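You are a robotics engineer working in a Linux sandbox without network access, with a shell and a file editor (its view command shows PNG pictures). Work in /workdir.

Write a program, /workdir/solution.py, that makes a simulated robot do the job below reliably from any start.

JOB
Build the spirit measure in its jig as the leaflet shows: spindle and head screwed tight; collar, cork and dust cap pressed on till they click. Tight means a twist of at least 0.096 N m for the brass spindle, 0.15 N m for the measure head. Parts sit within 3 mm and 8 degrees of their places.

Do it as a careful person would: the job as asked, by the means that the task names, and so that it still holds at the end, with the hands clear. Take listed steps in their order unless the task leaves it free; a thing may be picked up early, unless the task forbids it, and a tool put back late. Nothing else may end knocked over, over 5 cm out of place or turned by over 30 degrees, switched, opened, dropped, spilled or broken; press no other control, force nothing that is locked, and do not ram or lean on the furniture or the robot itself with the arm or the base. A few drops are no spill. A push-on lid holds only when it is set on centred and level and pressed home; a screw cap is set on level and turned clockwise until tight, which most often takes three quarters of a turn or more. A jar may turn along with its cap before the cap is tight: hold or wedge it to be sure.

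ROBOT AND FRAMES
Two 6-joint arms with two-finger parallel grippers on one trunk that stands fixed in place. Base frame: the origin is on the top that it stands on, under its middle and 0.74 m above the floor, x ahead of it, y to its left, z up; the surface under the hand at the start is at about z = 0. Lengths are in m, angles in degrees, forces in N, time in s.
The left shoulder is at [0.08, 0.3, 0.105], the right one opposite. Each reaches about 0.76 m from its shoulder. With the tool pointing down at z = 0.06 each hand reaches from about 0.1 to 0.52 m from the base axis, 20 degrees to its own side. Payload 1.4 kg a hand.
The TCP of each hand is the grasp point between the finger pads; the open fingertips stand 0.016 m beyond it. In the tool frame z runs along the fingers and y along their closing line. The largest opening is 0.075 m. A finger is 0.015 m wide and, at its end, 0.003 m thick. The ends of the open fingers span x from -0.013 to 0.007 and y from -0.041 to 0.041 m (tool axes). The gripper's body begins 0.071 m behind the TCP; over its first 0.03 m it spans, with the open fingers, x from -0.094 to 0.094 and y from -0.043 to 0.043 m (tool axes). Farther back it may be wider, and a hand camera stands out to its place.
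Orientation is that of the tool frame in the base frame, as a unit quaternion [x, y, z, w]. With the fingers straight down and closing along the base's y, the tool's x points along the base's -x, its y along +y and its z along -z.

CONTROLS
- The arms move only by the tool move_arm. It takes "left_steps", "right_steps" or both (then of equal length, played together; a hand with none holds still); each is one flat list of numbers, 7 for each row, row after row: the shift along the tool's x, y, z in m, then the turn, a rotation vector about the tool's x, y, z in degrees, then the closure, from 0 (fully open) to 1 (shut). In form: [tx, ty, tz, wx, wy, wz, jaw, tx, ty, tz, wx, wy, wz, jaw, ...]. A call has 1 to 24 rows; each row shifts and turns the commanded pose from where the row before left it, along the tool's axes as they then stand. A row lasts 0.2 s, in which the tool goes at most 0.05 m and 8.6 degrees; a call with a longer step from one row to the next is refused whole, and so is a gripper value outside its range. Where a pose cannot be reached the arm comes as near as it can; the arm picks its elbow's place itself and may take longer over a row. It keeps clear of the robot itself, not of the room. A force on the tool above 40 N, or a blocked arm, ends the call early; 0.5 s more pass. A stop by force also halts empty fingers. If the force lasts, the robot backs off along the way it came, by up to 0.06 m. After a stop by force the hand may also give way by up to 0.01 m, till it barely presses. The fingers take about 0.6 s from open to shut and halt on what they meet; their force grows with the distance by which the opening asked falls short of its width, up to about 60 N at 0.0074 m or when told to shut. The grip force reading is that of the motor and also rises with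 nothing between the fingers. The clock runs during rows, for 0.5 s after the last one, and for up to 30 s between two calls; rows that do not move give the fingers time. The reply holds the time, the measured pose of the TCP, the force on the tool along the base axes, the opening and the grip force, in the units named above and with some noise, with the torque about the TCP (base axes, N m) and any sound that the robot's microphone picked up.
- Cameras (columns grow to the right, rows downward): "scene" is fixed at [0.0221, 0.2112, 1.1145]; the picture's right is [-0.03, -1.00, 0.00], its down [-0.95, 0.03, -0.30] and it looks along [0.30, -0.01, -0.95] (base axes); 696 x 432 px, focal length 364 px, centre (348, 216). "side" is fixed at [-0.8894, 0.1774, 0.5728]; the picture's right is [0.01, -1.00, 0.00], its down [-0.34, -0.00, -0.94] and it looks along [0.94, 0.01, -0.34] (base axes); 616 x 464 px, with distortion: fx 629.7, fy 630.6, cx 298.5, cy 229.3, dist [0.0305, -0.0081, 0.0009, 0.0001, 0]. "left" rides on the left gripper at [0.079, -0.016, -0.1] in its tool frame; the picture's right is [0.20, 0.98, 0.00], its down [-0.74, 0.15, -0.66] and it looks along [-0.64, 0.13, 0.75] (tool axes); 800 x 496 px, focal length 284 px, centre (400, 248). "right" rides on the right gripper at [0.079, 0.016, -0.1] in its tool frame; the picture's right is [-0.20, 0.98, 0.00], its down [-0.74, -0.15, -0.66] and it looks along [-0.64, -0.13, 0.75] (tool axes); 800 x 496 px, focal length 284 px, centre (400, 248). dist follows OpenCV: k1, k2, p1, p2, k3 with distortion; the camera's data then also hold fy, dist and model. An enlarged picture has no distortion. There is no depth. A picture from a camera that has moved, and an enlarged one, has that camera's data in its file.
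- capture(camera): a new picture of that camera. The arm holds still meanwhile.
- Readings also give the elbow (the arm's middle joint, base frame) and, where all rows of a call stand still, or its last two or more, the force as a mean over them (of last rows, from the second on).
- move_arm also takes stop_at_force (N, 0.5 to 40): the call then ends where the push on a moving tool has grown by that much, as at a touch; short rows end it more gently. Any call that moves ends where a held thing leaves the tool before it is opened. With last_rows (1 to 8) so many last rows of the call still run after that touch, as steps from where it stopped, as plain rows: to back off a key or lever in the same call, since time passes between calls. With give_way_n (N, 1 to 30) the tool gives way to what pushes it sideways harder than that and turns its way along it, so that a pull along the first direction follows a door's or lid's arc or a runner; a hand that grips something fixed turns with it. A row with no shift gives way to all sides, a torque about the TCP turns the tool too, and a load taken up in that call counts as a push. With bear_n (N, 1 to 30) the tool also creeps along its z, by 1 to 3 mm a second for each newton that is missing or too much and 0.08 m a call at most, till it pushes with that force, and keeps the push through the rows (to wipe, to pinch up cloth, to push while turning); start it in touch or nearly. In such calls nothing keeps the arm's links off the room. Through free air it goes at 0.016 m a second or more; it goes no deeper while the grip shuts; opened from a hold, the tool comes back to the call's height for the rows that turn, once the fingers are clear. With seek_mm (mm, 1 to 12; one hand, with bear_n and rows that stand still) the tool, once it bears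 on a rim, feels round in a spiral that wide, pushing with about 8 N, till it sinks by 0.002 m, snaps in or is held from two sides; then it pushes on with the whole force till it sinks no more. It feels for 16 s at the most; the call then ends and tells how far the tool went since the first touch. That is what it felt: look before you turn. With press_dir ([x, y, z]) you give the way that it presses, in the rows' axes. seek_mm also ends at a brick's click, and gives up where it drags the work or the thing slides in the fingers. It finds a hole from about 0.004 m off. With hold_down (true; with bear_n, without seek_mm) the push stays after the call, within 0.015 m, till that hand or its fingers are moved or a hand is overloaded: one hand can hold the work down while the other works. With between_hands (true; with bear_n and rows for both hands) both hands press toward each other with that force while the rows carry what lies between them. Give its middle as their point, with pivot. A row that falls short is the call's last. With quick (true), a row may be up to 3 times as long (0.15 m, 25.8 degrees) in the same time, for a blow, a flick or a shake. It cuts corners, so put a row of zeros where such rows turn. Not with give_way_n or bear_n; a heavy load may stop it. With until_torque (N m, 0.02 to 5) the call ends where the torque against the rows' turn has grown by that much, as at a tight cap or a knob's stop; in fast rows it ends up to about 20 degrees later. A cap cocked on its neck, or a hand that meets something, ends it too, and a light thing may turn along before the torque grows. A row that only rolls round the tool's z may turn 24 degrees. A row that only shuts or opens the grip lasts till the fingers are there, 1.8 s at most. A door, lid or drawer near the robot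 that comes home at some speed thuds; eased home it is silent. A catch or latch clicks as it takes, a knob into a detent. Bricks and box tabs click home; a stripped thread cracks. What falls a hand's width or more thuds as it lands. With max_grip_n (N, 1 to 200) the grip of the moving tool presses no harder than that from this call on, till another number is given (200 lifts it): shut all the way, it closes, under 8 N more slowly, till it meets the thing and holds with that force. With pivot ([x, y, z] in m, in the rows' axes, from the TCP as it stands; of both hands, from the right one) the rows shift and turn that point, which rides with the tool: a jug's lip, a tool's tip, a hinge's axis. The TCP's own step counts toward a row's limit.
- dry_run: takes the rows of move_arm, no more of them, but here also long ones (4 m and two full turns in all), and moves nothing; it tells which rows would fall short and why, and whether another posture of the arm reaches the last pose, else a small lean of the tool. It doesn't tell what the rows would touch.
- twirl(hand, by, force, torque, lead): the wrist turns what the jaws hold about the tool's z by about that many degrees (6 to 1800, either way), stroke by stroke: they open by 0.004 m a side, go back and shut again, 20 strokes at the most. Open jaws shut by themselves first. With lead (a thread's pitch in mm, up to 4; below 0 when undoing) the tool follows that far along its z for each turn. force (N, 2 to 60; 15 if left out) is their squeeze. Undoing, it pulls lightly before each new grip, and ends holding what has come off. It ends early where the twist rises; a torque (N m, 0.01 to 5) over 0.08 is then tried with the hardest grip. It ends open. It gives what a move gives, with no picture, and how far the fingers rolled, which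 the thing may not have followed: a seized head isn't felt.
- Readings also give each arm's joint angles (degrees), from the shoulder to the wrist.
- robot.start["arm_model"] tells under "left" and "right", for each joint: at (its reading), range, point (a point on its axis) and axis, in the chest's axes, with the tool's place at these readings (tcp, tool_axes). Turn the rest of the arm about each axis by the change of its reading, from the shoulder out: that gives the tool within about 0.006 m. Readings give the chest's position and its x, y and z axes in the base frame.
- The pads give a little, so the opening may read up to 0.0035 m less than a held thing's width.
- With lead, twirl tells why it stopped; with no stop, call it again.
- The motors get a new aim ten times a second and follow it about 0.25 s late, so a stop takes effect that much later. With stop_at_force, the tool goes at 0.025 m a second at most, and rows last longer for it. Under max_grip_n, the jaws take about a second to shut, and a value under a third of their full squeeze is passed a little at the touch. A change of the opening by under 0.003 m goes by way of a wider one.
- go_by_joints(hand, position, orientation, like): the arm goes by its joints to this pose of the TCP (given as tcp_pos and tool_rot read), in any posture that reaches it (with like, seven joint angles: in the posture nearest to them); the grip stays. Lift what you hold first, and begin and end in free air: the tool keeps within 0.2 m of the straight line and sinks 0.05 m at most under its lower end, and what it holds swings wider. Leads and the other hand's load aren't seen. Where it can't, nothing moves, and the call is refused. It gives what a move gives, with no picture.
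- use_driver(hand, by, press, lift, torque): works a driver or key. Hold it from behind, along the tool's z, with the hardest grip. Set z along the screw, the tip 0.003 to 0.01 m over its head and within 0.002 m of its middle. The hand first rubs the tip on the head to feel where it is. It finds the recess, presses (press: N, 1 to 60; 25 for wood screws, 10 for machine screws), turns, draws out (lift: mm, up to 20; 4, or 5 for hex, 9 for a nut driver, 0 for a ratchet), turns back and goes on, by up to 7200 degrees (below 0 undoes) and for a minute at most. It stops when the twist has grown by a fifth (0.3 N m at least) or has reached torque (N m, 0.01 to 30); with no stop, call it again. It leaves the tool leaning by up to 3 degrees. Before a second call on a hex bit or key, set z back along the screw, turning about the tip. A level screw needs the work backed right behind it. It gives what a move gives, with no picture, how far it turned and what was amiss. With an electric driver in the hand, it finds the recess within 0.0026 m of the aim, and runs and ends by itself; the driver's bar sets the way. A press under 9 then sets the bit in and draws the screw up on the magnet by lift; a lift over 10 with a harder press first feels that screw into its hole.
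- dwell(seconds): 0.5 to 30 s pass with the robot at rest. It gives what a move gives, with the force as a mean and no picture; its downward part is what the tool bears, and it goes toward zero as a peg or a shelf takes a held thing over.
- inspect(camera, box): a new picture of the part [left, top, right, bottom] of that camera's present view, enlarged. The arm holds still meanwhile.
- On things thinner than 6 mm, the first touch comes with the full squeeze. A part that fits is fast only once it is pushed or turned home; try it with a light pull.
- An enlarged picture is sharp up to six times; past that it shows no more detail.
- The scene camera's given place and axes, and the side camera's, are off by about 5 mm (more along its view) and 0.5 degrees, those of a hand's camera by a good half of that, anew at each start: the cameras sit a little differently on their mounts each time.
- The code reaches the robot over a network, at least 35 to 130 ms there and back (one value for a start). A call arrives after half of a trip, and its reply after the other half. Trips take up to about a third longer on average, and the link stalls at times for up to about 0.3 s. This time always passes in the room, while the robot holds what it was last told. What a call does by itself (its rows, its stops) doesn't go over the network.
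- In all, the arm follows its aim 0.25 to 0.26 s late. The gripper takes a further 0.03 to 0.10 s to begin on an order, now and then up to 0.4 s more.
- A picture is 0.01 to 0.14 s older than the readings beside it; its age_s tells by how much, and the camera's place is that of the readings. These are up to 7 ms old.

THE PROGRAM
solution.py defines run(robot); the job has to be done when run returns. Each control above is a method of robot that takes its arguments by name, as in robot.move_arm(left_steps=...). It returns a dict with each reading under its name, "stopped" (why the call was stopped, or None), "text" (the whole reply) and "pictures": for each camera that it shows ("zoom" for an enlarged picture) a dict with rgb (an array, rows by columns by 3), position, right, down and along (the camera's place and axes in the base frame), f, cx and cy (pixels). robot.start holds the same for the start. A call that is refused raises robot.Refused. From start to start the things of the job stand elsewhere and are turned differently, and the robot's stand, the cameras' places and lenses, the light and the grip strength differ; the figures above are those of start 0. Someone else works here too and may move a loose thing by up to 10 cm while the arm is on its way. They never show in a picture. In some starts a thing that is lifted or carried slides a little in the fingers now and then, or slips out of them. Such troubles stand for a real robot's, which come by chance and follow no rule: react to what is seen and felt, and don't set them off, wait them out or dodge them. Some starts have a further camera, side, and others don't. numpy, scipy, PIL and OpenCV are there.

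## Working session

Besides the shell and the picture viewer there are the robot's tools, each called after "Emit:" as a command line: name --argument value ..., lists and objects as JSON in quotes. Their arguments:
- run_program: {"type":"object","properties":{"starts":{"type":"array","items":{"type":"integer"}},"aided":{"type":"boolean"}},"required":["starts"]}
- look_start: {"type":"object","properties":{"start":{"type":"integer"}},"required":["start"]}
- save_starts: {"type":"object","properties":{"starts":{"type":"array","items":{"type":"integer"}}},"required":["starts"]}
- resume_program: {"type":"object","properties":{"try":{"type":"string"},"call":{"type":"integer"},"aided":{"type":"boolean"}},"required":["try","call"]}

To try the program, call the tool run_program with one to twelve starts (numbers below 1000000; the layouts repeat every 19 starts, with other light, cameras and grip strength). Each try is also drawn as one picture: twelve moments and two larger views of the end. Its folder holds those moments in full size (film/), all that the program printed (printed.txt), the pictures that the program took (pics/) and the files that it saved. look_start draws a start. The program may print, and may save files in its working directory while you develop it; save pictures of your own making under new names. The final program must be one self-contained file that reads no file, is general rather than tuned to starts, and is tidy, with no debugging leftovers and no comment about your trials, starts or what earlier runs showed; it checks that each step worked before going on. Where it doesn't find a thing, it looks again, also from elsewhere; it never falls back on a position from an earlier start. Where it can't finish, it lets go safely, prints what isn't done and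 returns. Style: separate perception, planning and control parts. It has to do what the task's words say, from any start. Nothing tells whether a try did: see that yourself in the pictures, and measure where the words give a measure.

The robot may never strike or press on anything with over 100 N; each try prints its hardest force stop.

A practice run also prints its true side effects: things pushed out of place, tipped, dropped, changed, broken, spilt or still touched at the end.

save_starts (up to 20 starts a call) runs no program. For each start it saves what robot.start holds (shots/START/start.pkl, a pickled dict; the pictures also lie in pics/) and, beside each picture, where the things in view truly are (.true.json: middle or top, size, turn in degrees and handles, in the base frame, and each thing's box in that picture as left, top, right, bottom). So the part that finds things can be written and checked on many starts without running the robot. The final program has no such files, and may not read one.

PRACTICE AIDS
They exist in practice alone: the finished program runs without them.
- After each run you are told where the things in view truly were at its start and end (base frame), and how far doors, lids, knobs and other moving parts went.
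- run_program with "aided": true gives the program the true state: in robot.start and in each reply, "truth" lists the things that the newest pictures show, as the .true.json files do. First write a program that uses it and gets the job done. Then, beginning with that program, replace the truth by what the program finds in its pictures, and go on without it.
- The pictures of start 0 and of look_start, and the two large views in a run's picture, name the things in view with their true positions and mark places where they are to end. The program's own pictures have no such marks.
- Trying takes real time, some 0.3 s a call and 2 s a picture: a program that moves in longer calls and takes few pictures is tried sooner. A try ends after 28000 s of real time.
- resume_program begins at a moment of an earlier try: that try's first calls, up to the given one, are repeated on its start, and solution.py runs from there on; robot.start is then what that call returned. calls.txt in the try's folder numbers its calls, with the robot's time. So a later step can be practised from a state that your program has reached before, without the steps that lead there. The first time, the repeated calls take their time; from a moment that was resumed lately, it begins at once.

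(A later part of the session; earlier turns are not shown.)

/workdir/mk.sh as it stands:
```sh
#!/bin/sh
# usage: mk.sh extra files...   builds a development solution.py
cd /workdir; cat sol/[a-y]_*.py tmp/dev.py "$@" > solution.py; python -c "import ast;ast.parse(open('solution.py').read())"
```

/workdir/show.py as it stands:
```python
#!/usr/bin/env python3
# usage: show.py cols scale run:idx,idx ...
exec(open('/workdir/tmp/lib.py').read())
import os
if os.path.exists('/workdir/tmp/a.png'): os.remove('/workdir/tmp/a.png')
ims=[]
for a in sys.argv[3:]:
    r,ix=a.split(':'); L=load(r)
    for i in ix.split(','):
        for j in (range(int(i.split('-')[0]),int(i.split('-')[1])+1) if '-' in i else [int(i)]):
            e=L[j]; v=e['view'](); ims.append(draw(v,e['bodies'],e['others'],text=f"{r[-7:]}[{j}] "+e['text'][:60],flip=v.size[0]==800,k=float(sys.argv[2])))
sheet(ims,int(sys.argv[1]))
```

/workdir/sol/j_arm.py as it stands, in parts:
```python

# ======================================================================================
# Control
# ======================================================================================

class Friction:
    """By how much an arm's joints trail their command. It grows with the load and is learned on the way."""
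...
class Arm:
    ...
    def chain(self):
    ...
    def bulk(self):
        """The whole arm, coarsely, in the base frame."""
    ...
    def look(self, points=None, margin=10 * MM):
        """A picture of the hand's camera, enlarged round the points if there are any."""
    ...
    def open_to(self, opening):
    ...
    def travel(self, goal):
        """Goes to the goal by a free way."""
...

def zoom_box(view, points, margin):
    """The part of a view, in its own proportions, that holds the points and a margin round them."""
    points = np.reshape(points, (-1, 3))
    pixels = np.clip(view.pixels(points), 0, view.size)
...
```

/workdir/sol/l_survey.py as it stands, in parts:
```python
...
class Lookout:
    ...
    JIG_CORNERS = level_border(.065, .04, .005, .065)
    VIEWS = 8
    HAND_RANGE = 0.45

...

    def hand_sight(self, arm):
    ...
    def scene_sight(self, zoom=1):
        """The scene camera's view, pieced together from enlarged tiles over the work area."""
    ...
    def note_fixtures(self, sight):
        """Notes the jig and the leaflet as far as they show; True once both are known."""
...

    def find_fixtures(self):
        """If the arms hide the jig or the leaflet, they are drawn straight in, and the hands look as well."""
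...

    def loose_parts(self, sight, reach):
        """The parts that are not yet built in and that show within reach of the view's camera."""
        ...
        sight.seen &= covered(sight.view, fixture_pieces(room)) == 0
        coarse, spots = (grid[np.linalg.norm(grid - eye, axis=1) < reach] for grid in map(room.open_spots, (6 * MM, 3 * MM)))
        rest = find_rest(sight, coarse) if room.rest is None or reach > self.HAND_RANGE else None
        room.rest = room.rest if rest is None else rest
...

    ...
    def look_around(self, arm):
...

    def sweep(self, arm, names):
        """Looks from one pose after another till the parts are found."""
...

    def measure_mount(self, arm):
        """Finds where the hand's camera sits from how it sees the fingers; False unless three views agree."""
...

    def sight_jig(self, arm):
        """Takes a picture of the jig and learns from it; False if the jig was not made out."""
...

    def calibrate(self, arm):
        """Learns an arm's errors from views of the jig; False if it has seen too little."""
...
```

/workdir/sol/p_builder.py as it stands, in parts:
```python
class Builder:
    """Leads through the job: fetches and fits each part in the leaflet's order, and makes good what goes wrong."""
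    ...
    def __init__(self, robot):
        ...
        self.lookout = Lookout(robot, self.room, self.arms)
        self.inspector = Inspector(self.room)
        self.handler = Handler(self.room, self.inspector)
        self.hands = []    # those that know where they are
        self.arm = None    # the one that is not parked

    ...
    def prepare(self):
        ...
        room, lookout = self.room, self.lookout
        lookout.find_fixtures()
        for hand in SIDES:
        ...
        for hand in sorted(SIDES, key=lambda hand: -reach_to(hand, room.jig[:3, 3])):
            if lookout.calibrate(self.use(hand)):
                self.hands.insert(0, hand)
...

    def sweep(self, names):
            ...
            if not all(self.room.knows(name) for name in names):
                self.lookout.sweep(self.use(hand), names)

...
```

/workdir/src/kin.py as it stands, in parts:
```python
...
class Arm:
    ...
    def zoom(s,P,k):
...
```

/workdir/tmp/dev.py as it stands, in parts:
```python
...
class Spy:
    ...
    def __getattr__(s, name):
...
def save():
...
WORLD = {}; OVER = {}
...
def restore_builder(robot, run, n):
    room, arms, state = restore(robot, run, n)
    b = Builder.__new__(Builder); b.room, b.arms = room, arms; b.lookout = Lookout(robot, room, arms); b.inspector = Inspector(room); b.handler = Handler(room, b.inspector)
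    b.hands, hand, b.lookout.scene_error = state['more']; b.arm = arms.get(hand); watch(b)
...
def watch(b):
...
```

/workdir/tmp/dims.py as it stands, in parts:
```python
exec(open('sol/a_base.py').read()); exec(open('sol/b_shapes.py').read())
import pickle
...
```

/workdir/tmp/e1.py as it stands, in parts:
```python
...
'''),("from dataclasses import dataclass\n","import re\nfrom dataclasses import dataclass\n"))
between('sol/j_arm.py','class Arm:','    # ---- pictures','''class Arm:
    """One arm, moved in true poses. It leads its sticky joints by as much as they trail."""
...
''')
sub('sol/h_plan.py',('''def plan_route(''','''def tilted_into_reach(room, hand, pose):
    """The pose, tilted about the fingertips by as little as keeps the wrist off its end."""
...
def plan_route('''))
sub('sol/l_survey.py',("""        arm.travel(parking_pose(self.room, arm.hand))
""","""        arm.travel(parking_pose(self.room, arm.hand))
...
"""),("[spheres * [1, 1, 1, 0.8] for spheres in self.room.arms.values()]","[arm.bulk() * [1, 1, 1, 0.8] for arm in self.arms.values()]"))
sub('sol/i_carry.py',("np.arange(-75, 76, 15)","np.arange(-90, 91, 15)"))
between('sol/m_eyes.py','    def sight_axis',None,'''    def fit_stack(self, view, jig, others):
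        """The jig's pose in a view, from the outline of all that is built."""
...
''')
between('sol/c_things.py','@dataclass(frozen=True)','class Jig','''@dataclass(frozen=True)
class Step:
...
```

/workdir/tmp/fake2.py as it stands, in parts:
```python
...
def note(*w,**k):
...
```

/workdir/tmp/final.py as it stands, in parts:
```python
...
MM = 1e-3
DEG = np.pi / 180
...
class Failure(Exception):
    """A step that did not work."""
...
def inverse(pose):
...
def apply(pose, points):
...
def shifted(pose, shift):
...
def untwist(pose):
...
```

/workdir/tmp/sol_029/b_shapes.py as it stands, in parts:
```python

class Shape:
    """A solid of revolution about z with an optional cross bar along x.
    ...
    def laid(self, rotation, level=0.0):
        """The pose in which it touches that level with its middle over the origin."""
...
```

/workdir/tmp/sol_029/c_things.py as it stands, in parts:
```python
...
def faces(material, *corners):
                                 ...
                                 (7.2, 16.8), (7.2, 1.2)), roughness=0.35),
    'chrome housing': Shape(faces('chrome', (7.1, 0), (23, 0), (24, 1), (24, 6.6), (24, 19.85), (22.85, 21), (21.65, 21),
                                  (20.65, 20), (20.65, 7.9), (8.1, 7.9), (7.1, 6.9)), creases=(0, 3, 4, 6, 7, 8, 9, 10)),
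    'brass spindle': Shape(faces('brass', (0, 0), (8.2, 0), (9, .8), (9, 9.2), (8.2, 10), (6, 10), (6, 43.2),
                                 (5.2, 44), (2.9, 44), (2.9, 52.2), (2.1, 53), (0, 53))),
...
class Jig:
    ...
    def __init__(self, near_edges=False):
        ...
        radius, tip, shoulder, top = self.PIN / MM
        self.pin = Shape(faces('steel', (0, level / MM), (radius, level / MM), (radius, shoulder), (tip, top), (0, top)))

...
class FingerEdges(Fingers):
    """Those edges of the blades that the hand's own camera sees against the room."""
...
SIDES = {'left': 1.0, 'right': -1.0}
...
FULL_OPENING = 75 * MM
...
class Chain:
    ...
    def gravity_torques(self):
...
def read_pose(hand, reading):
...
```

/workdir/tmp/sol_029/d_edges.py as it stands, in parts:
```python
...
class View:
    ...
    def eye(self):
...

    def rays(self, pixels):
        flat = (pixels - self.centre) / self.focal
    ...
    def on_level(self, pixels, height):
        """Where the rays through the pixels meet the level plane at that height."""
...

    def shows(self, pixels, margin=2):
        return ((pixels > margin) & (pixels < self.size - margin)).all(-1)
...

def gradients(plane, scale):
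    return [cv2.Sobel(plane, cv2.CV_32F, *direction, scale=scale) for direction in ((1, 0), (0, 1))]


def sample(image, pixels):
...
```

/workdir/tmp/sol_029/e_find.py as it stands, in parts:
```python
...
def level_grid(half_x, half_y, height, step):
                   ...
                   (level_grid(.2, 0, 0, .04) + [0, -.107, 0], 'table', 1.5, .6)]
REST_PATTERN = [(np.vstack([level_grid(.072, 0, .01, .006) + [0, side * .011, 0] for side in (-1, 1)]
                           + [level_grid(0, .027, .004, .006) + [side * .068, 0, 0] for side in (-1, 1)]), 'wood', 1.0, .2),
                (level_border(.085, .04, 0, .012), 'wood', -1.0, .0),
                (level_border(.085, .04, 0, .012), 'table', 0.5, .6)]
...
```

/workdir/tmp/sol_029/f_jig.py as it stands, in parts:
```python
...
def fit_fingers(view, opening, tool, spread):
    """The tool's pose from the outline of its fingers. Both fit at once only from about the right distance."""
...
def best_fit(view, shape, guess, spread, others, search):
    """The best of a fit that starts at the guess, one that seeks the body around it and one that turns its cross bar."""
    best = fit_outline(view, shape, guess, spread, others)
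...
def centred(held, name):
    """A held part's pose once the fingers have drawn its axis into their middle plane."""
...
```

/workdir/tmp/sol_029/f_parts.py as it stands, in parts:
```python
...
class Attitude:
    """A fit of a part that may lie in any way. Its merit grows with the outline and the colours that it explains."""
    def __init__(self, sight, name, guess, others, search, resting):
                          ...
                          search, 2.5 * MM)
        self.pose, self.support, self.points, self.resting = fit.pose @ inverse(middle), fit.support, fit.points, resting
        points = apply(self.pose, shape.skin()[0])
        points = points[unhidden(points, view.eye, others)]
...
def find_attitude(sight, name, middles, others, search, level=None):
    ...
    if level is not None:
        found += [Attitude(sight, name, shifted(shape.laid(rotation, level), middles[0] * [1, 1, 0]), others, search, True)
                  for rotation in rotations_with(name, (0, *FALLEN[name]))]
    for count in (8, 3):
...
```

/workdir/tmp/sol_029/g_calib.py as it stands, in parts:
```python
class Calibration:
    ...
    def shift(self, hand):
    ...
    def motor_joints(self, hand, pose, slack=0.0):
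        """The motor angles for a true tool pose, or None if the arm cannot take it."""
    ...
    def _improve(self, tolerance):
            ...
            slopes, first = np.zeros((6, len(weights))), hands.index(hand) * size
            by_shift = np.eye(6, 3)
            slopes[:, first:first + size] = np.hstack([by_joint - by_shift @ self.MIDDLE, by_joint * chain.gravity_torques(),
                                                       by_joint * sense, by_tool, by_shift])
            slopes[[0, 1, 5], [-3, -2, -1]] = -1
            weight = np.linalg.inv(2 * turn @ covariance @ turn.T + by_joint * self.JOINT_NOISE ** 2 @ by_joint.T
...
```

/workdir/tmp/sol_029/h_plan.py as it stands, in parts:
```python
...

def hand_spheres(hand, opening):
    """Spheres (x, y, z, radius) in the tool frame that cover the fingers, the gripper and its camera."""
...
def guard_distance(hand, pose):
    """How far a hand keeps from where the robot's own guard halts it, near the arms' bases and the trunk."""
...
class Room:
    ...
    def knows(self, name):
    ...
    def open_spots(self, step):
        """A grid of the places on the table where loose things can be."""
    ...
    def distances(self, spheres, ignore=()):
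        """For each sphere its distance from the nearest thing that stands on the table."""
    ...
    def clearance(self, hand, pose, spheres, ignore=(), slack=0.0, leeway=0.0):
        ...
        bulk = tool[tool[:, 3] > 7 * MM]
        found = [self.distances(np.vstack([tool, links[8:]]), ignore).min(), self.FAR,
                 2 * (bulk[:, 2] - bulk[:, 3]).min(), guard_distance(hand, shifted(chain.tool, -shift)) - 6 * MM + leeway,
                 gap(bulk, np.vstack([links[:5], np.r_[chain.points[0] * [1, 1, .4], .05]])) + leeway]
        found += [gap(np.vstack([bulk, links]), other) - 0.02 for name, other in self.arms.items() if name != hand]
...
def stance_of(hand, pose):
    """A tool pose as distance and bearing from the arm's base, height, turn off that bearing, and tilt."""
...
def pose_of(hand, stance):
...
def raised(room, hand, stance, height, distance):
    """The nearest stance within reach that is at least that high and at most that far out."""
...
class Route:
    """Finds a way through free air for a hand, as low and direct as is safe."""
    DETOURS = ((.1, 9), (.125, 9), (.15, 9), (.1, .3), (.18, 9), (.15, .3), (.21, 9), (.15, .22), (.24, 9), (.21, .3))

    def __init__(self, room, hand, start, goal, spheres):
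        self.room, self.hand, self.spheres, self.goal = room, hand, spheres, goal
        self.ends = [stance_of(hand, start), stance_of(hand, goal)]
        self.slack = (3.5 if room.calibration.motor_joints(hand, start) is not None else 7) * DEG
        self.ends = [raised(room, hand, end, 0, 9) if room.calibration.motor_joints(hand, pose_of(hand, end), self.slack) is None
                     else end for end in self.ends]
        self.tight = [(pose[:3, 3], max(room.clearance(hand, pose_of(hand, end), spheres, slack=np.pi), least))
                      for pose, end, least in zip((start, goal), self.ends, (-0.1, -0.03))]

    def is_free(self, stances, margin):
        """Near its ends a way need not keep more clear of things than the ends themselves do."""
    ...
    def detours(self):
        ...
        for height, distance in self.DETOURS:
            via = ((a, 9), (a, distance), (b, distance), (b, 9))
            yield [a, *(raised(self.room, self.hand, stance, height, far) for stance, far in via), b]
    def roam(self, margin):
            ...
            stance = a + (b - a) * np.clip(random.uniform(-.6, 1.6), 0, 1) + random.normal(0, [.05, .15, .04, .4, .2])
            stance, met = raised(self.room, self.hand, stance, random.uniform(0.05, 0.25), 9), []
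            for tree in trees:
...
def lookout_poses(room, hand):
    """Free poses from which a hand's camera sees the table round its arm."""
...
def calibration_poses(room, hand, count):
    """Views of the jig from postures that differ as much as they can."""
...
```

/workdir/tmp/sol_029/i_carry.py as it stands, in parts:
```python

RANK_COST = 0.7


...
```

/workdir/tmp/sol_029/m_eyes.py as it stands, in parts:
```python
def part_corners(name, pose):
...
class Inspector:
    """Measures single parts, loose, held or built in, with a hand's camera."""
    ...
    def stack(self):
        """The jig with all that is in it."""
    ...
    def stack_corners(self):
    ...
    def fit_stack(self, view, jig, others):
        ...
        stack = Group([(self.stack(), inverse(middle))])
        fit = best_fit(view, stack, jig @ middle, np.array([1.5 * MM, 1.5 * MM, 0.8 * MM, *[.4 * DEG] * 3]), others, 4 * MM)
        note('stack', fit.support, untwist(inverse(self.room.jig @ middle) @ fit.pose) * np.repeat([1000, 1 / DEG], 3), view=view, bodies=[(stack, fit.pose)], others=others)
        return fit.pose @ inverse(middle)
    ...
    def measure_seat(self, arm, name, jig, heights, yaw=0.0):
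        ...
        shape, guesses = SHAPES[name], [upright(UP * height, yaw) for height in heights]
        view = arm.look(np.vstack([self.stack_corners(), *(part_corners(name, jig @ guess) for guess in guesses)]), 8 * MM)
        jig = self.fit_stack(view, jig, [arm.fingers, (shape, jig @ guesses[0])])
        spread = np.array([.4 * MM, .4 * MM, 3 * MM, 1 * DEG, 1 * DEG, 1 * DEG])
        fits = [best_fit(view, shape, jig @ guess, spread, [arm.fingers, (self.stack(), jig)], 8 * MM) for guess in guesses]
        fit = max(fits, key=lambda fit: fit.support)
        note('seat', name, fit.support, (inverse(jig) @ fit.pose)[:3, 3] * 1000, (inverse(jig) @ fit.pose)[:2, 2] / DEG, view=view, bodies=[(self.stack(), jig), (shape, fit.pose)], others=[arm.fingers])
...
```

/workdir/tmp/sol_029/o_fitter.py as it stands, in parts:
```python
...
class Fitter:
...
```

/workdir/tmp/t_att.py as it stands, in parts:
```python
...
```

```bash
cd /workdir && cat tmp/sub.py && cat tmp/run_r.py tmp/run_t.py && cat tmp/inject.py && grep -n "on_level\|centred(" tmp/lib.py show.py tmp/run_*.py tmp/t_att.py sol/*.py | cut -c1-150; head -12 tmp/lib.py
```

```text
def sub(path,*pairs):
    if isinstance(pairs[0],str): pairs=[pairs]
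    elif isinstance(pairs[0],list): pairs=pairs[0]
    s=open(path).read()
    for a,b in pairs:
        if a not in s: print('!!! NOT FOUND in',path,repr(a[:90]))
        s=s.replace(a,b)
    open(path,'w').write(s)
def between(path,start,end,new):
    s=open(path).read(); a=s.index(start); b=s.index(end,a) if end else len(s)
    open(path,'w').write(s[:a]+new+s[b:])

def run(robot):
    robot = Spy(robot)
    try:
        run, n, names = min(CASES, key=lambda c: abs(c[3] - robot.start['time_s']))[:3]
        builder = restore_builder(robot, run, n); builder.room.__dict__.setdefault('astray', set())
        for name in names:
            note('=====', name); builder.build(name); TRUE(name, True)
        builder.leave()
    except Exception:
        import traceback; note(traceback.format_exc())
    finally:
        save()
CASES = [('025_start93', 191, ['chrome housing'], 288), ('025_start83', 327, ['red seal'], 530)]

class Done(Exception): pass
def run(robot):
    robot = Spy(robot)
    try:
        rnd = np.random.default_rng(int(abs(robot.start['left_tcp_pos'][0]) * 1e4))
        b = Builder(robot); watch(b); b.prepare(); room = b.room
        def fit(self, arm): raise Done()
        Fitter.fit = fit; Builder.ATTEMPTS = 12
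        names = ['push bar', 'return spring', 'brass spindle', 'sight tube', 'measure head', 'copper collar', 'tapered cork', 'dust cap']
        for name in rnd.permutation(names)[:6]:
            name = str(name); note('=====', name)
            try:
                try: b.build(name)
                except Done: pass
                arm = b.arm; put = plan_put_down(room, name, arm.hand, arm.load[1])
                tilt = 70 if SHAPES[name].height > 25 * MM and name != 'sight tube' else 88
                for turn in (70, -70, 50, -50, 85, -85, 0):
                    pose = tool_pose(put.part[:3, 3] + UP * (0.075 if tilt == 70 else .1), stance_of(arm.hand, put.part)[1] + turn * DEG, tilt * DEG)
                    if room.clearance(arm.hand, pose, arm.spheres()) > 5 * MM: break
                arm.travel(pose); arm.open_to(.075); arm.withdraw(UP * .04); robot.dwell(seconds=1); TRUE(name, True); CHECKPOINT('dropped ' + name)
                try: b.build(name)
                except Done: note('RECOVERED', name); b.set_aside(name)
            except Failure as f:
                note('GAVE UP', name, f)
                if b.arm.load is not None: b.arm.open_to(.075)
            room.astray.discard(name)
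    except Exception:
        import traceback; note(traceback.format_exc())
    finally:
        save()
RND=np.random.default_rng(N)
_mv=Fake.move_arm
def mv(s,**k):
    r=_mv(s,**k); u=RND.random()
    if u<.012: r['stopped']='force'
    elif u<.024:
        for h in SIDES:
            if h+'_steps' in k and k[h+'_steps'][-1]==1: r[h+'_gripper_width']=0.001
    return r
Fake.move_arm=mv
_lp=Lookout.loose_parts
Lookout.loose_parts=lambda self,s,r: {n:v for n,v in _lp(self,s,r).items() if RND.random()<.6}
sol/d_edges.py:59:    def on_level(self, pixels, height):
sol/f_jig.py:107:def centred(held, name):
sol/n_hands.py:46:        held = centred(inverse(arm.pose) @ grasp.part, name)
sol/o_fitter.py:238:        self.hold(centred(inverse(arm.pose) @ goal @ self.held, self.name))
import glob,pickle,json,sys,time
for _f in sorted(glob.glob('/workdir/sol/[a-y]_*.py')): exec(compile(open(_f).read(),_f,'exec'))
np.set_printoptions(precision=2,suppress=True,linewidth=200)
def sheet(ims,cols,path='/workdir/tmp/a.png'):
    H=max(i.shape[0] for i in ims); W=max(i.shape[1] for i in ims); g=np.zeros((-(-len(ims)//cols)*H,cols*W,3),np.uint8)
    for k,i in enumerate(ims): g[k//cols*H:k//cols*H+i.shape[0],k%cols*W:k%cols*W+i.shape[1]]=i
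    cv2.imwrite(path,g[...,::-1])
def draw(view,bodies,others=(),text='',flip=False,k=1):
    im=view.rgb.clip(0,255).astype(np.uint8).copy()
    if k!=1: im=cv2.resize(im,None,fx=k,fy=k,interpolation=cv2.INTER_CUBIC if k>1 else cv2.INTER_AREA)
    for j,(s,p) in enumerate(bodies):
        o=Outline(view,s,p,[b for b in list(bodies)+list(others) if b[0] is not s])
```

```bash
cd /workdir && cat > tmp/edit.py <<'E'
exec(open('/workdir/tmp/sub.py').read())
import os
# ---- small clean-ups
between('sol/d_edges.py', "    def on_level(", "    def shows(self, pixels", "")
between('sol/d_edges.py', "    def rays(", "    def shows(self, pixels", "")
sub('sol/f_jig.py', "def centred(held, name):", "def centred(held):")
sub('sol/n_hands.py', "centred(inverse(arm.pose) @ grasp.part, name)", "centred(inverse(arm.pose) @ grasp.part)")
sub('sol/o_fitter.py', "centred(inverse(arm.pose) @ goal @ self.held, self.name)", "centred(inverse(arm.pose) @ goal @ self.held)")
sub('sol/c_things.py', """    'chrome housing': Shape(faces('chrome', (7.1, 0), (23, 0), (24, 1), (24, 6.6), (24, 19.85), (22.85, 21), (21.65, 21),
                                  (20.65, 20), (20.65, 7.9), (8.1, 7.9), (7.1, 6.9)), creases=(0, 3, 4, 6, 7, 8, 9, 10)),""",
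"""    'chrome housing': Shape(faces('chrome', (7.1, 0), (23, 0), (24, 1), (24, 6.6), (24, 19.85), (22.85, 21),
                                  (21.65, 21), (20.65, 20), (20.65, 7.9), (8.1, 7.9), (7.1, 6.9)),
                            creases=(0, 3, 4, 6, 7, 8, 9, 10)),""")
sub('sol/c_things.py', """        self.pin = Shape(faces('steel', (0, level / MM), (radius, level / MM), (radius, shoulder), (tip, top), (0, top)))""",
"""        foot = level / MM
        self.pin = Shape(faces('steel', (0, foot), (radius, foot), (radius, shoulder), (tip, top), (0, top)))""")
sub('sol/e_find.py', """REST_PATTERN = [(np.vstack([level_grid(.072, 0, .01, .006) + [0, side * .011, 0] for side in (-1, 1)]
                           + [level_grid(0, .027, .004, .006) + [side * .068, 0, 0] for side in (-1, 1)]), 'wood', 1.0, .2),
""", """REST_WOOD = np.vstack([level_grid(.072, 0, .01, .006) + [0, side * .011, 0] for side in (-1, 1)]
                      + [level_grid(0, .027, .004, .006) + [side * .068, 0, 0] for side in (-1, 1)])
REST_PATTERN = [(REST_WOOD, 'wood', 1.0, .2),
""")
sub('sol/f_jig.py', '"""The best of a fit that starts at the guess, one that seeks the body around it and one that turns its cross bar."""',
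    '"""The best of three fits: from the guess, from a search around it, and with the cross bar turned."""')
sub('sol/f_parts.py', """        self.pose, self.support, self.points, self.resting = fit.pose @ inverse(middle), fit.support, fit.points, resting
""", """        self.pose, self.resting = fit.pose @ inverse(middle), resting
        self.support, self.points = fit.support, fit.points
""")
sub('sol/f_parts.py', """        found += [Attitude(sight, name, shifted(shape.laid(rotation, level), middles[0] * [1, 1, 0]), others, search, True)
""", """        spot = middles[0] * [1, 1, 0]
        found += [Attitude(sight, name, shifted(shape.laid(rotation, level), spot), others, search, True)
""")
sub('sol/g_calib.py', """            by_shift = np.eye(6, 3)
            slopes[:, first:first + size] = np.hstack([by_joint - by_shift @ self.MIDDLE, by_joint * chain.gravity_torques(),
                                                       by_joint * sense, by_tool, by_shift])
""", """            by_shift, by_bend = np.eye(6, 3), by_joint * chain.gravity_torques()
            slopes[:, first:first + size] = np.hstack([by_joint - by_shift @ self.MIDDLE, by_bend, by_joint * sense,
                                                       by_tool, by_shift])
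""")
sub('sol/h_plan.py', """        found = [self.distances(np.vstack([tool, links[8:]]), ignore).min(), self.FAR,
                 2 * (bulk[:, 2] - bulk[:, 3]).min(), guard_distance(hand, shifted(chain.tool, -shift)) - 6 * MM + leeway,
""", """        found = [self.FAR, self.distances(np.vstack([tool, links[8:]]), ignore).min(),
                 2 * (bulk[:, 2] - bulk[:, 3]).min(),
                 guard_distance(hand, shifted(chain.tool, -shift)) - 6 * MM + leeway,
""")
sub('sol/h_plan.py', """        self.ends = [stance_of(hand, start), stance_of(hand, goal)]
        self.slack = (3.5 if room.calibration.motor_joints(hand, start) is not None else 7) * DEG
        self.ends = [raised(room, hand, end, 0, 9) if room.calibration.motor_joints(hand, pose_of(hand, end), self.slack) is None
                     else end for end in self.ends]
""", """        self.slack = (3.5 if room.calibration.motor_joints(hand, start) is not None else 7) * DEG
        self.ends = [self.within_reach(stance_of(hand, pose)) for pose in (start, goal)]
""")
sub('sol/h_plan.py', """    def is_free(self, stances, margin):""", """    def within_reach(self, stance):
        joints = self.room.calibration.motor_joints(self.hand, pose_of(self.hand, stance), self.slack)
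        return raised(self.room, self.hand, stance, 0, ANY_DISTANCE) if joints is None else stance

    def is_free(self, stances, margin):""")
sub('sol/h_plan.py', """    DETOURS = ((.1, 9), (.125, 9), (.15, 9), (.1, .3), (.18, 9), (.15, .3), (.21, 9), (.15, .22), (.24, 9), (.21, .3))
""", """    # The least height and the greatest distance from the arm's base.
    DETOURS = ((.1, FAR_OUT), (.125, FAR_OUT), (.15, FAR_OUT), (.1, .3), (.18, FAR_OUT), (.15, .3), (.21, FAR_OUT),
               (.15, .22), (.24, FAR_OUT), (.21, .3))
""")
sub('sol/h_plan.py', "0, ANY_DISTANCE)", "0, FAR_OUT)")
sub('sol/h_plan.py', "via = ((a, 9), (a, distance), (b, distance), (b, 9))", "via = ((a, FAR_OUT), (a, distance), (b, distance), (b, FAR_OUT))")
sub('sol/h_plan.py', "random.uniform(0.05, 0.25), 9), []", "random.uniform(0.05, 0.25), FAR_OUT), []")
sub('sol/h_plan.py', "def hand_spheres(hand, opening):", "FAR_OUT = np.inf\n\n\ndef hand_spheres(hand, opening):")
sub('sol/i_carry.py', "RANK_COST = 0.7\n", "RANK_COST = 0.7    # of each step down in the order of the ways to let a part go\n")
sub('sol/m_eyes.py', """        fit = best_fit(view, stack, jig @ middle, np.array([1.5 * MM, 1.5 * MM, 0.8 * MM, *[.4 * DEG] * 3]), others, 4 * MM)
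""", """        spread = np.array([1.5 * MM, 1.5 * MM, 0.8 * MM, .4 * DEG, .4 * DEG, .4 * DEG])
        fit = best_fit(view, stack, jig @ middle, spread, others, 4 * MM)
""")
sub('sol/m_eyes.py', """        view = arm.look(np.vstack([self.stack_corners(), *(part_corners(name, jig @ guess) for guess in guesses)]), 8 * MM)
""", """        corners = [part_corners(name, jig @ guess) for guess in guesses]
        view = arm.look(np.vstack([self.stack_corners(), *corners]), 8 * MM)
""")
sub('sol/m_eyes.py', """        fits = [best_fit(view, shape, jig @ guess, spread, [arm.fingers, (self.stack(), jig)], 8 * MM) for guess in guesses]
""", """        others = [arm.fingers, (self.stack(), jig)]
        fits = [best_fit(view, shape, jig @ guess, spread, others, 8 * MM) for guess in guesses]
""")
sub('sol/l_survey.py', """        coarse, spots = (grid[np.linalg.norm(grid - eye, axis=1) < reach] for grid in map(room.open_spots, (6 * MM, 3 * MM)))
""", """        grids = room.open_spots(6 * MM), room.open_spots(3 * MM)
        coarse, spots = (grid[np.linalg.norm(grid - eye, axis=1) < reach] for grid in grids)
""")
# ---- Lookout (perception) and Scout (control)
s = open('sol/l_survey.py').read()
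def cut(s, start, end):
    a = s.index(start); b = s.index(end, a) if end else len(s)
    return s[:a] + s[b:], s[a:b]
s, find_fixtures = cut(s, "    def find_fixtures(self):", "    def loose_parts(")
s, sweep = cut(s, "    def sweep(self, arm, names):", "    def measure_mount(")
s, mount = cut(s, "    def measure_mount(", "    def sight_jig(")
s, calibrate = cut(s, "    def calibrate(self, arm):", None)
s = s.replace("    VIEWS = 8\n", "")
s = s.replace("    def sight_jig(", '''    def sight_fingers(self, arm, tool, spread):
        """The fit of the tool's pose in the frame of the hand's camera, from a guess of it."""
        tips = apply(arm.pose, [(0, y * (arm.opening / 2 + 10 * MM), z) for y in (-1, 1) for z in (-.025, .015)])
        view = arm.look(tips)
        fit = fit_fingers(view, arm.opening, view.pose @ tool, spread)
        note('mount', arm.hand, fit.support, untwist(arm._given_mount @ inverse(view.pose) @ fit.pose) * 1000, view=view, bodies=[(FingerEdges(arm.opening), fit.pose)])
        fit.pose = inverse(view.pose) @ fit.pose
        return fit

    def sight_jig(''')
s += '''    def correct_scene(self, shift):
        """Takes in that the jig, and so all that the scene camera shows, lies shifted from where it seemed."""
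        self.room.shift(shift)
        self.scene_error += shift
'''
open('sol/g_survey.py', 'w').write(s); os.remove('sol/l_survey.py')
os.rename('sol/m_eyes.py', 'sol/g_views.py')
open('sol/m_scout.py', 'w').write('''

class Scout:
    """Takes the arms to where the cameras see what is needed."""
    VIEWS = 8

    def __init__(self, room, arms, lookout):
        self.room, self.arms, self.lookout = room, arms, lookout

    def find_fixtures(self):
        """If the arms hide the jig or the leaflet, they are drawn straight in, and the hands look as well."""
        lookout = self.lookout
        if lookout.note_fixtures(lookout.scene_sight()):
            return
        for inward in (0, 45, -20):
            for arm in self.arms.values():
                bearing = stance_of(arm.hand, arm.pose)[1]
                turn = np.clip(-SIDES[arm.hand] * inward * DEG - bearing, -90 * DEG, 90 * DEG)
                arm.travel(pose_of(arm.hand, [0.2, bearing, 0.13, turn, 0]))
                self.room.arms[arm.hand] = arm.bulk()
            if lookout.note_fixtures(lookout.scene_sight()):
                return
            if any(lookout.note_fixtures(lookout.hand_sight(arm)) for arm in self.arms.values()):
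                return
        raise Failure('the jig and its leaflet are not in sight')

    def sweep(self, arm, names):
        """Looks from one pose after another till the parts are found."""
        for pose in lookout_poses(self.room, arm.hand):
            if all(self.room.knows(name) for name in names):
                return
            with suppress(Failure):
                arm.travel(pose)
            self.lookout.look_around(arm)

    def measure_mount(self, arm):
        """Finds where the hand's camera sits from how it sees the fingers; False unless three views agree."""
        tool, spread = inverse(arm.mount), np.repeat([3.5 * MM, 0.3 * DEG], 3)
        for opening in (FULL_OPENING, 20 * MM, 45 * MM):
            arm.open_to(opening)
            fit = self.lookout.sight_fingers(arm, tool, spread)
            if fit.support < 0.55:
                return False
            tool, spread = fit.pose, fit.covariance * 1.5
        arm.mount = inverse(tool)
        return True

    def calibrate(self, arm):
        """Learns an arm's errors from views of the jig; False if it has seen too little."""
        room, measured, jig = self.room, False, self.room.jig
        for count in (self.VIEWS, 2 * self.VIEWS):
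            for pose in calibration_poses(room, arm.hand, count):
                if room.calibration.count(arm.hand) < self.VIEWS:
                    with suppress(Failure):
                        arm.travel(pose)
                        measured = measured or self.measure_mount(arm)
                        if measured:
                            self.lookout.sight_jig(arm)
        self.lookout.correct_scene((room.jig - jig)[:3, 3])
        v = room.calibration.values[arm.hand]; note(arm.hand, room.calibration.count(arm.hand), v[:18] / DEG, v[18:21] * 1000, v[21:24] / DEG, room.jig[:2, 3] * 1000, self.lookout.scene_error * 1000)  #dev
        return room.calibration.count(arm.hand) >= 2
''')
sub('sol/p_builder.py', "        self.inspector = Inspector(self.room)\n", "        self.inspector = Inspector(self.room)\n        self.scout = Scout(self.room, self.arms, self.lookout)\n")
sub('sol/p_builder.py', "        lookout.find_fixtures()", "        self.scout.find_fixtures()")
sub('sol/p_builder.py', "if lookout.calibrate(", "if self.scout.calibrate(")
sub('sol/p_builder.py', "self.lookout.sweep(", "self.scout.sweep(")
sub('tmp/dev.py', "b.inspector = Inspector(room);", "b.scout = Scout(room, arms, b.lookout); b.inspector = Inspector(room);")
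# zoom_box belongs to perception
s = open('sol/j_arm.py').read(); s, zoom = cut(s, "\n\ndef zoom_box(", None); open('sol/j_arm.py', 'w').write(s)
sub('sol/d_edges.py', "\n\ndef gradients(", zoom.rstrip('\n') + "\n\n\ndef gradients(")
sub('sol/b_shapes.py', "class Shape:", "# ======================================================================================\n# The things of the job, the jig and the fingers\n# ======================================================================================\n\nclass Shape:")
E
python tmp/edit.py && ls sol && python tidy.py tmp/final.py && ./mk.sh tmp/run_d.py && python tmp/fake2.py 5 | tail -4; grep -n "rays" sol/*.py tmp/lib.py show.py | head
```

```text
a_base.py
b_shapes.py
c_things.py
d_edges.py
e_find.py
f_jig.py
f_parts.py
g_calib.py
g_survey.py
g_views.py
h_plan.py
i_carry.py
j_arm.py
m_scout.py
n_hands.py
o_fitter.py
p_builder.py
unused: []
unused in contains {'margin'}
unused in outline {'spacing', 'eye'}
unused in __init__ {'feature'}
3145 lines
roam 0.02 7 0.8 s ['tapered cork', np.float64(0.0234)]
The spirit measure is built.
 20.64595866203308 [777.200000000031]
done 5 11
sol/e_find.py:113:            world = np.stack(np.broadcast_arrays(places[part, :1] + cos[part] * x - sin[part] * y,
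```

```bash
cd /workdir && for f in $(grep -l "lost its part\|left the tool" runs/0[12]*/notes.txt); do echo "== $f"; grep -m2 -B4 -A2 "lost its part" $f | cut -c1-170; done 2>/dev/null | head -120
```

```text
== runs/012_start4/notes.txt
== runs/013_start10/notes.txt
[161]   905 seat measure head 0.70 [  0.06  -0.83 105.11] [ 0.34 -0.43]
  910 shut h 105.14 off [-1.03  1.66] lean 0.91 w 42.60 [-1.1, -1.8, 0.0] [-0.53 -0.21 -0.44  0.01 -0.02 -0.59]
  910    true measure head [0.104, 0.167] yaw -108.00 tilt 1 [0.314, -0.15]
  914   call 494 move_arm stopped in row 19 (right hand): the held thing left the tool; the commanded pose []
  915 FAILURE measure head the right hand lost its part
  915   at [ 0.32 -0.15  0.12] opening 0.01
  919 checkpoint trouble call 497
--
 1000 line [ 1.32 -0.38  0.28] 1.06 over 2.05
 1002 dip h 106.78 off [-1.69 -0.08] lean 1.70 w 42.70 [-1.9, -1.3, -1.9] [-0.07  0.3  -0.44  0.1   0.07 -0.24]
 1002 checkpoint measure head in call 564
 1009   call 566 move_arm stopped in row 2 (right hand): the held thing left the tool; the commanded pose  []
 1010 FAILURE measure head the right hand lost its part
 1010   at [ 0.32 -0.16  0.12] opening 0.00
 1014 checkpoint trouble call 569
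== runs/013_start11/notes.txt
[150]   821 seat measure head 0.74 [  0.37  -1.02 104.8 ] [-0.9  -1.03]
  826 shut h 104.80 off [ 0.01 -0.06] lean 0.15 w 42.80 [2.7, -1.6, 0.4] [ 0.19 -0.24 -0.1  -0.51  0.04 -0.05]
  826    true measure head [0.104, 0.167] yaw 3.00 tilt 1 [0.398, 0.167]
  829   call 434 move_arm stopped in row 14 (left hand): the held thing left the tool; the commanded pose  []
  830 FAILURE measure head the left hand lost its part
  830   at [0.41 0.17 0.12] opening 0.01
  834 checkpoint trouble call 437
== runs/013_start4/notes.txt
  199 reach [ 0.95 -3.55  0.23]
  200 reach [-0.23 -0.21  0.  ]
  203 shut chrome housing 46.80 17.10
  205   call 128 move_arm stopped in row 8 (left hand): the held thing left the tool; the commanded pose i []
  206 FAILURE chrome housing the left hand lost its part
  206   at [0.26 0.32 0.07] opening 0.02
  209 checkpoint trouble call 131
--
[105]   563 seat brass spindle 0.84 [ 0.05 -0.01 60.38] [ 0.18 -0.04]
  567 shut h 60.42 off [-1.19  1.21] lean 1.29 w 11.00 [3.6, 3.3, 0.8] [-0.34  0.27 -1.05 -0.    0.21 -0.22]
  567    true brass spindle [0.06, 0.114] yaw -40.00 tilt 1 [0.314, -0.051]
  571   call 342 move_arm stopped in row 17 (right hand): the held thing left the tool; the commanded pose []
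  572 FAILURE brass spindle the right hand lost its part
  572   at [ 0.32 -0.05  0.11] opening 0.00
  576 checkpoint trouble call 345
== runs/013_start7/notes.txt
[148]   809 seat measure head 0.63 [  0.05  -0.27 104.64] [-0.92  0.31]
  813 shut h 104.64 off [-0.21 -0.49] lean 0.25 w 43.30 [-0.2, -1.2, -0.2] [-0.21 -0.44 -0.26  0.12  0.02 -0.29]
  813    true measure head [0.105, 0.167] yaw -93.00 tilt 0 [0.399, -0.166]
  816   call 438 move_arm stopped in row 15 (right hand): the held thing left the tool; the commanded pose []
  817 FAILURE measure head the right hand lost its part
  817   at [ 0.4  -0.16  0.13] opening 0.01
  821 checkpoint trouble call 441
--
[173]   928 stack 0.03 [ 0.63 -6.64  2.25 -0.95 -2.43  0.44]
[174]   928 seat measure head 0.04 [ -0.01  -0.   109.61] [-0.07 -0.02]
  934 shut h 109.58 off [-0.93 -1.16] lean 0.90 w 0.00 [-2.5, -1.1, -2.3] [-0.09  0.11 -0.52  0.42  0.08 -0.1 ]
  934    true measure head [-0.007, 0.05] yaw 29.00 tilt 91 [0.284, -0.206]
  939 FAILURE measure head the right hand lost its part
  939   at [ 0.39 -0.16  0.13] opening 0.00
  943 checkpoint trouble call 530
== runs/013_start9/notes.txt
[149]   878 seat measure head 0.69 [ -0.19   0.15 105.12] [0.21 0.03]
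  882 shut h 105.12 off [ 0.  -0.2] lean 0.45 w 43.20 [2.0, 1.6, -0.3] [-0.24 -0.15 -0.06 -0.1  -0.16 -0.32]
  882    true measure head [0.104, 0.167] yaw 9.00 tilt 1 [0.295, -0.058]
  888   call 457 move_arm stopped in row 2 (right hand): the held thing left the tool; the commanded pose  []
  889 FAILURE measure head the right hand lost its part
  889   at [ 0.3  -0.08  0.12] opening 0.00
  893 checkpoint trouble call 460
--
  987 line [-0.68  0.65  1.94] 0.33 over 0.37
  990 dip h 106.60 off [-0.63 -0.12] lean 1.33 w 42.60 [-2.1, -2.1, -1.6] [ 0.08  0.5  -0.38  0.01 -0.    0.16]
  990 checkpoint measure head in call 537
  994   call 538 move_arm stopped in row 16 (right hand): the held thing left the tool; the commanded pose []
  995 FAILURE measure head the right hand lost its part
== runs/014_start1/notes.txt
[45]   201 locate chrome housing 0.56 [-0.45  0.48 -0.1 ] z 3.97
  201 reach [-0.31  0.49  0.58]
  204 shut chrome housing 46.20 17.10
  207   call 139 move_arm stopped in row 9 (left hand): the held thing left the tool; the commanded pose i []
  207 FAILURE chrome housing the left hand lost its part
  207   at [ 0.02 -0.12  0.09] opening 0.02
  211 checkpoint trouble call 142
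== runs/021_start48/notes.txt
  797 reach [-1.05  0.35  0.53]
  799 shut measure head 42.90 16.60
[149]   802 held measure head 0.65 [ 3.81 -0.04 19.2 ] [ 0.31 -0.04 -0.47] [-12.36  -0.53]
  805   call 518 move_arm stopped in row 8 (right hand): the held thing left the tool; the commanded pose  ['heard: thud']
  806 FAILURE measure head the right hand lost its part
  806    true measure head [0.0, 0.062] yaw -156.00 tilt 0 [0.206, -0.158]
  806 checkpoint trouble call 520
== runs/023_start56/notes.txt
  559 reach [-2.15  1.15 -0.96]
  562 shut green seal 38.10 16.90
[116]   564 held green seal 0.94 [ 3.    0.07 18.26] [-0.99  0.07 -0.16] [-10.69  -0.13]
  567   call 357 move_arm stopped in row 11 (left hand): the held thing left the tool; the commanded pose  ['heard: thud']
  568 FAILURE green seal the left hand lost its part
  568    true green seal [0.0, 0.005] yaw -118.00 tilt 0 [0.437, 0.213]
  568 checkpoint trouble call 359
== runs/025_start76/notes.txt
[58]   272 locate chrome housing 0.64 [-0.86 -0.06  0.2 ] z 0.59
  272 reach [-0.83  0.64  0.71]
  276 shut chrome housing 45.90 17.10
  278   call 177 move_arm stopped in row 8 (left hand): the held thing left the tool; the commanded pose i []
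  279 FAILURE chrome housing the left hand lost its part
  279    true chrome housing [0.0, 0.021] yaw -85.00 tilt 0 [0.346, 0.407]
  279 checkpoint trouble call 179
== runs/025_start83/notes.txt
  520 reach [ 1.18 -0.3   0.09]
  523 shut red seal 38.70 16.90
[93]   525 held red seal 0.98 [ 1.29 -0.07 17.84] [ 0.79 -0.07 -0.15] [-9.62 -0.48]
  529   call 325 move_arm stopped in row 16 (right hand): the held thing left the tool; the commanded pose []
  530 FAILURE red seal the right hand lost its part
  530    true red seal [0.059, 0.081] yaw -79.00 tilt 25 [0.4, -0.169]
  530 checkpoint trouble call 327
== runs/025_start88/notes.txt
  591 reach [ 0.65 -0.78 -1.06]
  592 reach [-0.13  0.13 -0.66]
  595 shut red seal 37.60 16.30
  596   call 351 move_arm stopped in row 3 (right hand): the held thing left the tool; the commanded pose  []
  596 FAILURE red seal the right hand lost its part
  596    true red seal [0.012, 0.017] yaw 2.00 tilt 0 [0.18, 0.052]
  596 checkpoint trouble call 353
== runs/025_start93/notes.txt
```

```bash
cd /workdir && cat > tmp/run_u.py <<'E'

class Dropper(Spy):
    """Development test: opens the fingers in mid-carry."""
    left = None
    def move_arm(s, **k):
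        hand = next(h for h in SIDES if h + '_steps' in k); rows = np.reshape(k[hand + '_steps'], (-1, 7)).copy()
        call = Spy.__getattr__(s, 'move_arm'); arm = WORLD['arms'][hand]
        if s.left is None or arm.load is None or len(rows) < 5 or rows[0, 6] < 1:
            return call(**k)
        if s.left >= len(rows) - 3:
            s.left = max(0, s.left - len(rows) + 3); return call(**k)
        n, s.left = s.left, None
        rows = np.vstack([rows[:n + 2], np.zeros((3, 7))])[:24]; rows[n:, 6] = max(0, 1 - (arm.opening + .012) / .075)
        call(**{hand + '_steps': [float(v) for v in rows.ravel()]})
        r = dict(call(**{hand + '_steps': [0.] * 6 + [1.]})); r['stopped'] = 'the held thing left the tool'
        note('TESTDROP at', read_pose(hand, r)[:3, 3], 'from jig', np.linalg.norm((read_pose(hand, r) - WORLD['room'].jig)[:2, 3]))
        return r
def run(robot):
    robot = Dropper(robot)
    try:
        rnd = np.random.default_rng(int(abs(robot.start['left_tcp_pos'][0]) * 1e4) + int(abs(robot.start['right_tcp_pos'][1]) * 1e4))
        build, line_up = Builder.build, Fitter.line_up
        def test_build(self, name):
            robot.left = int(rnd.integers(2, 30)) if rnd.random() < .5 else None
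            build(self, name)
        def test_line_up(self, offset):
            robot.left = None; line_up(self, offset)
        Builder.build, Fitter.line_up = test_build, test_line_up
        builder = Builder(robot); watch(builder); builder.run()
    finally:
        save()
E
./mk.sh tmp/run_u.py
```

```text
(no output)
```

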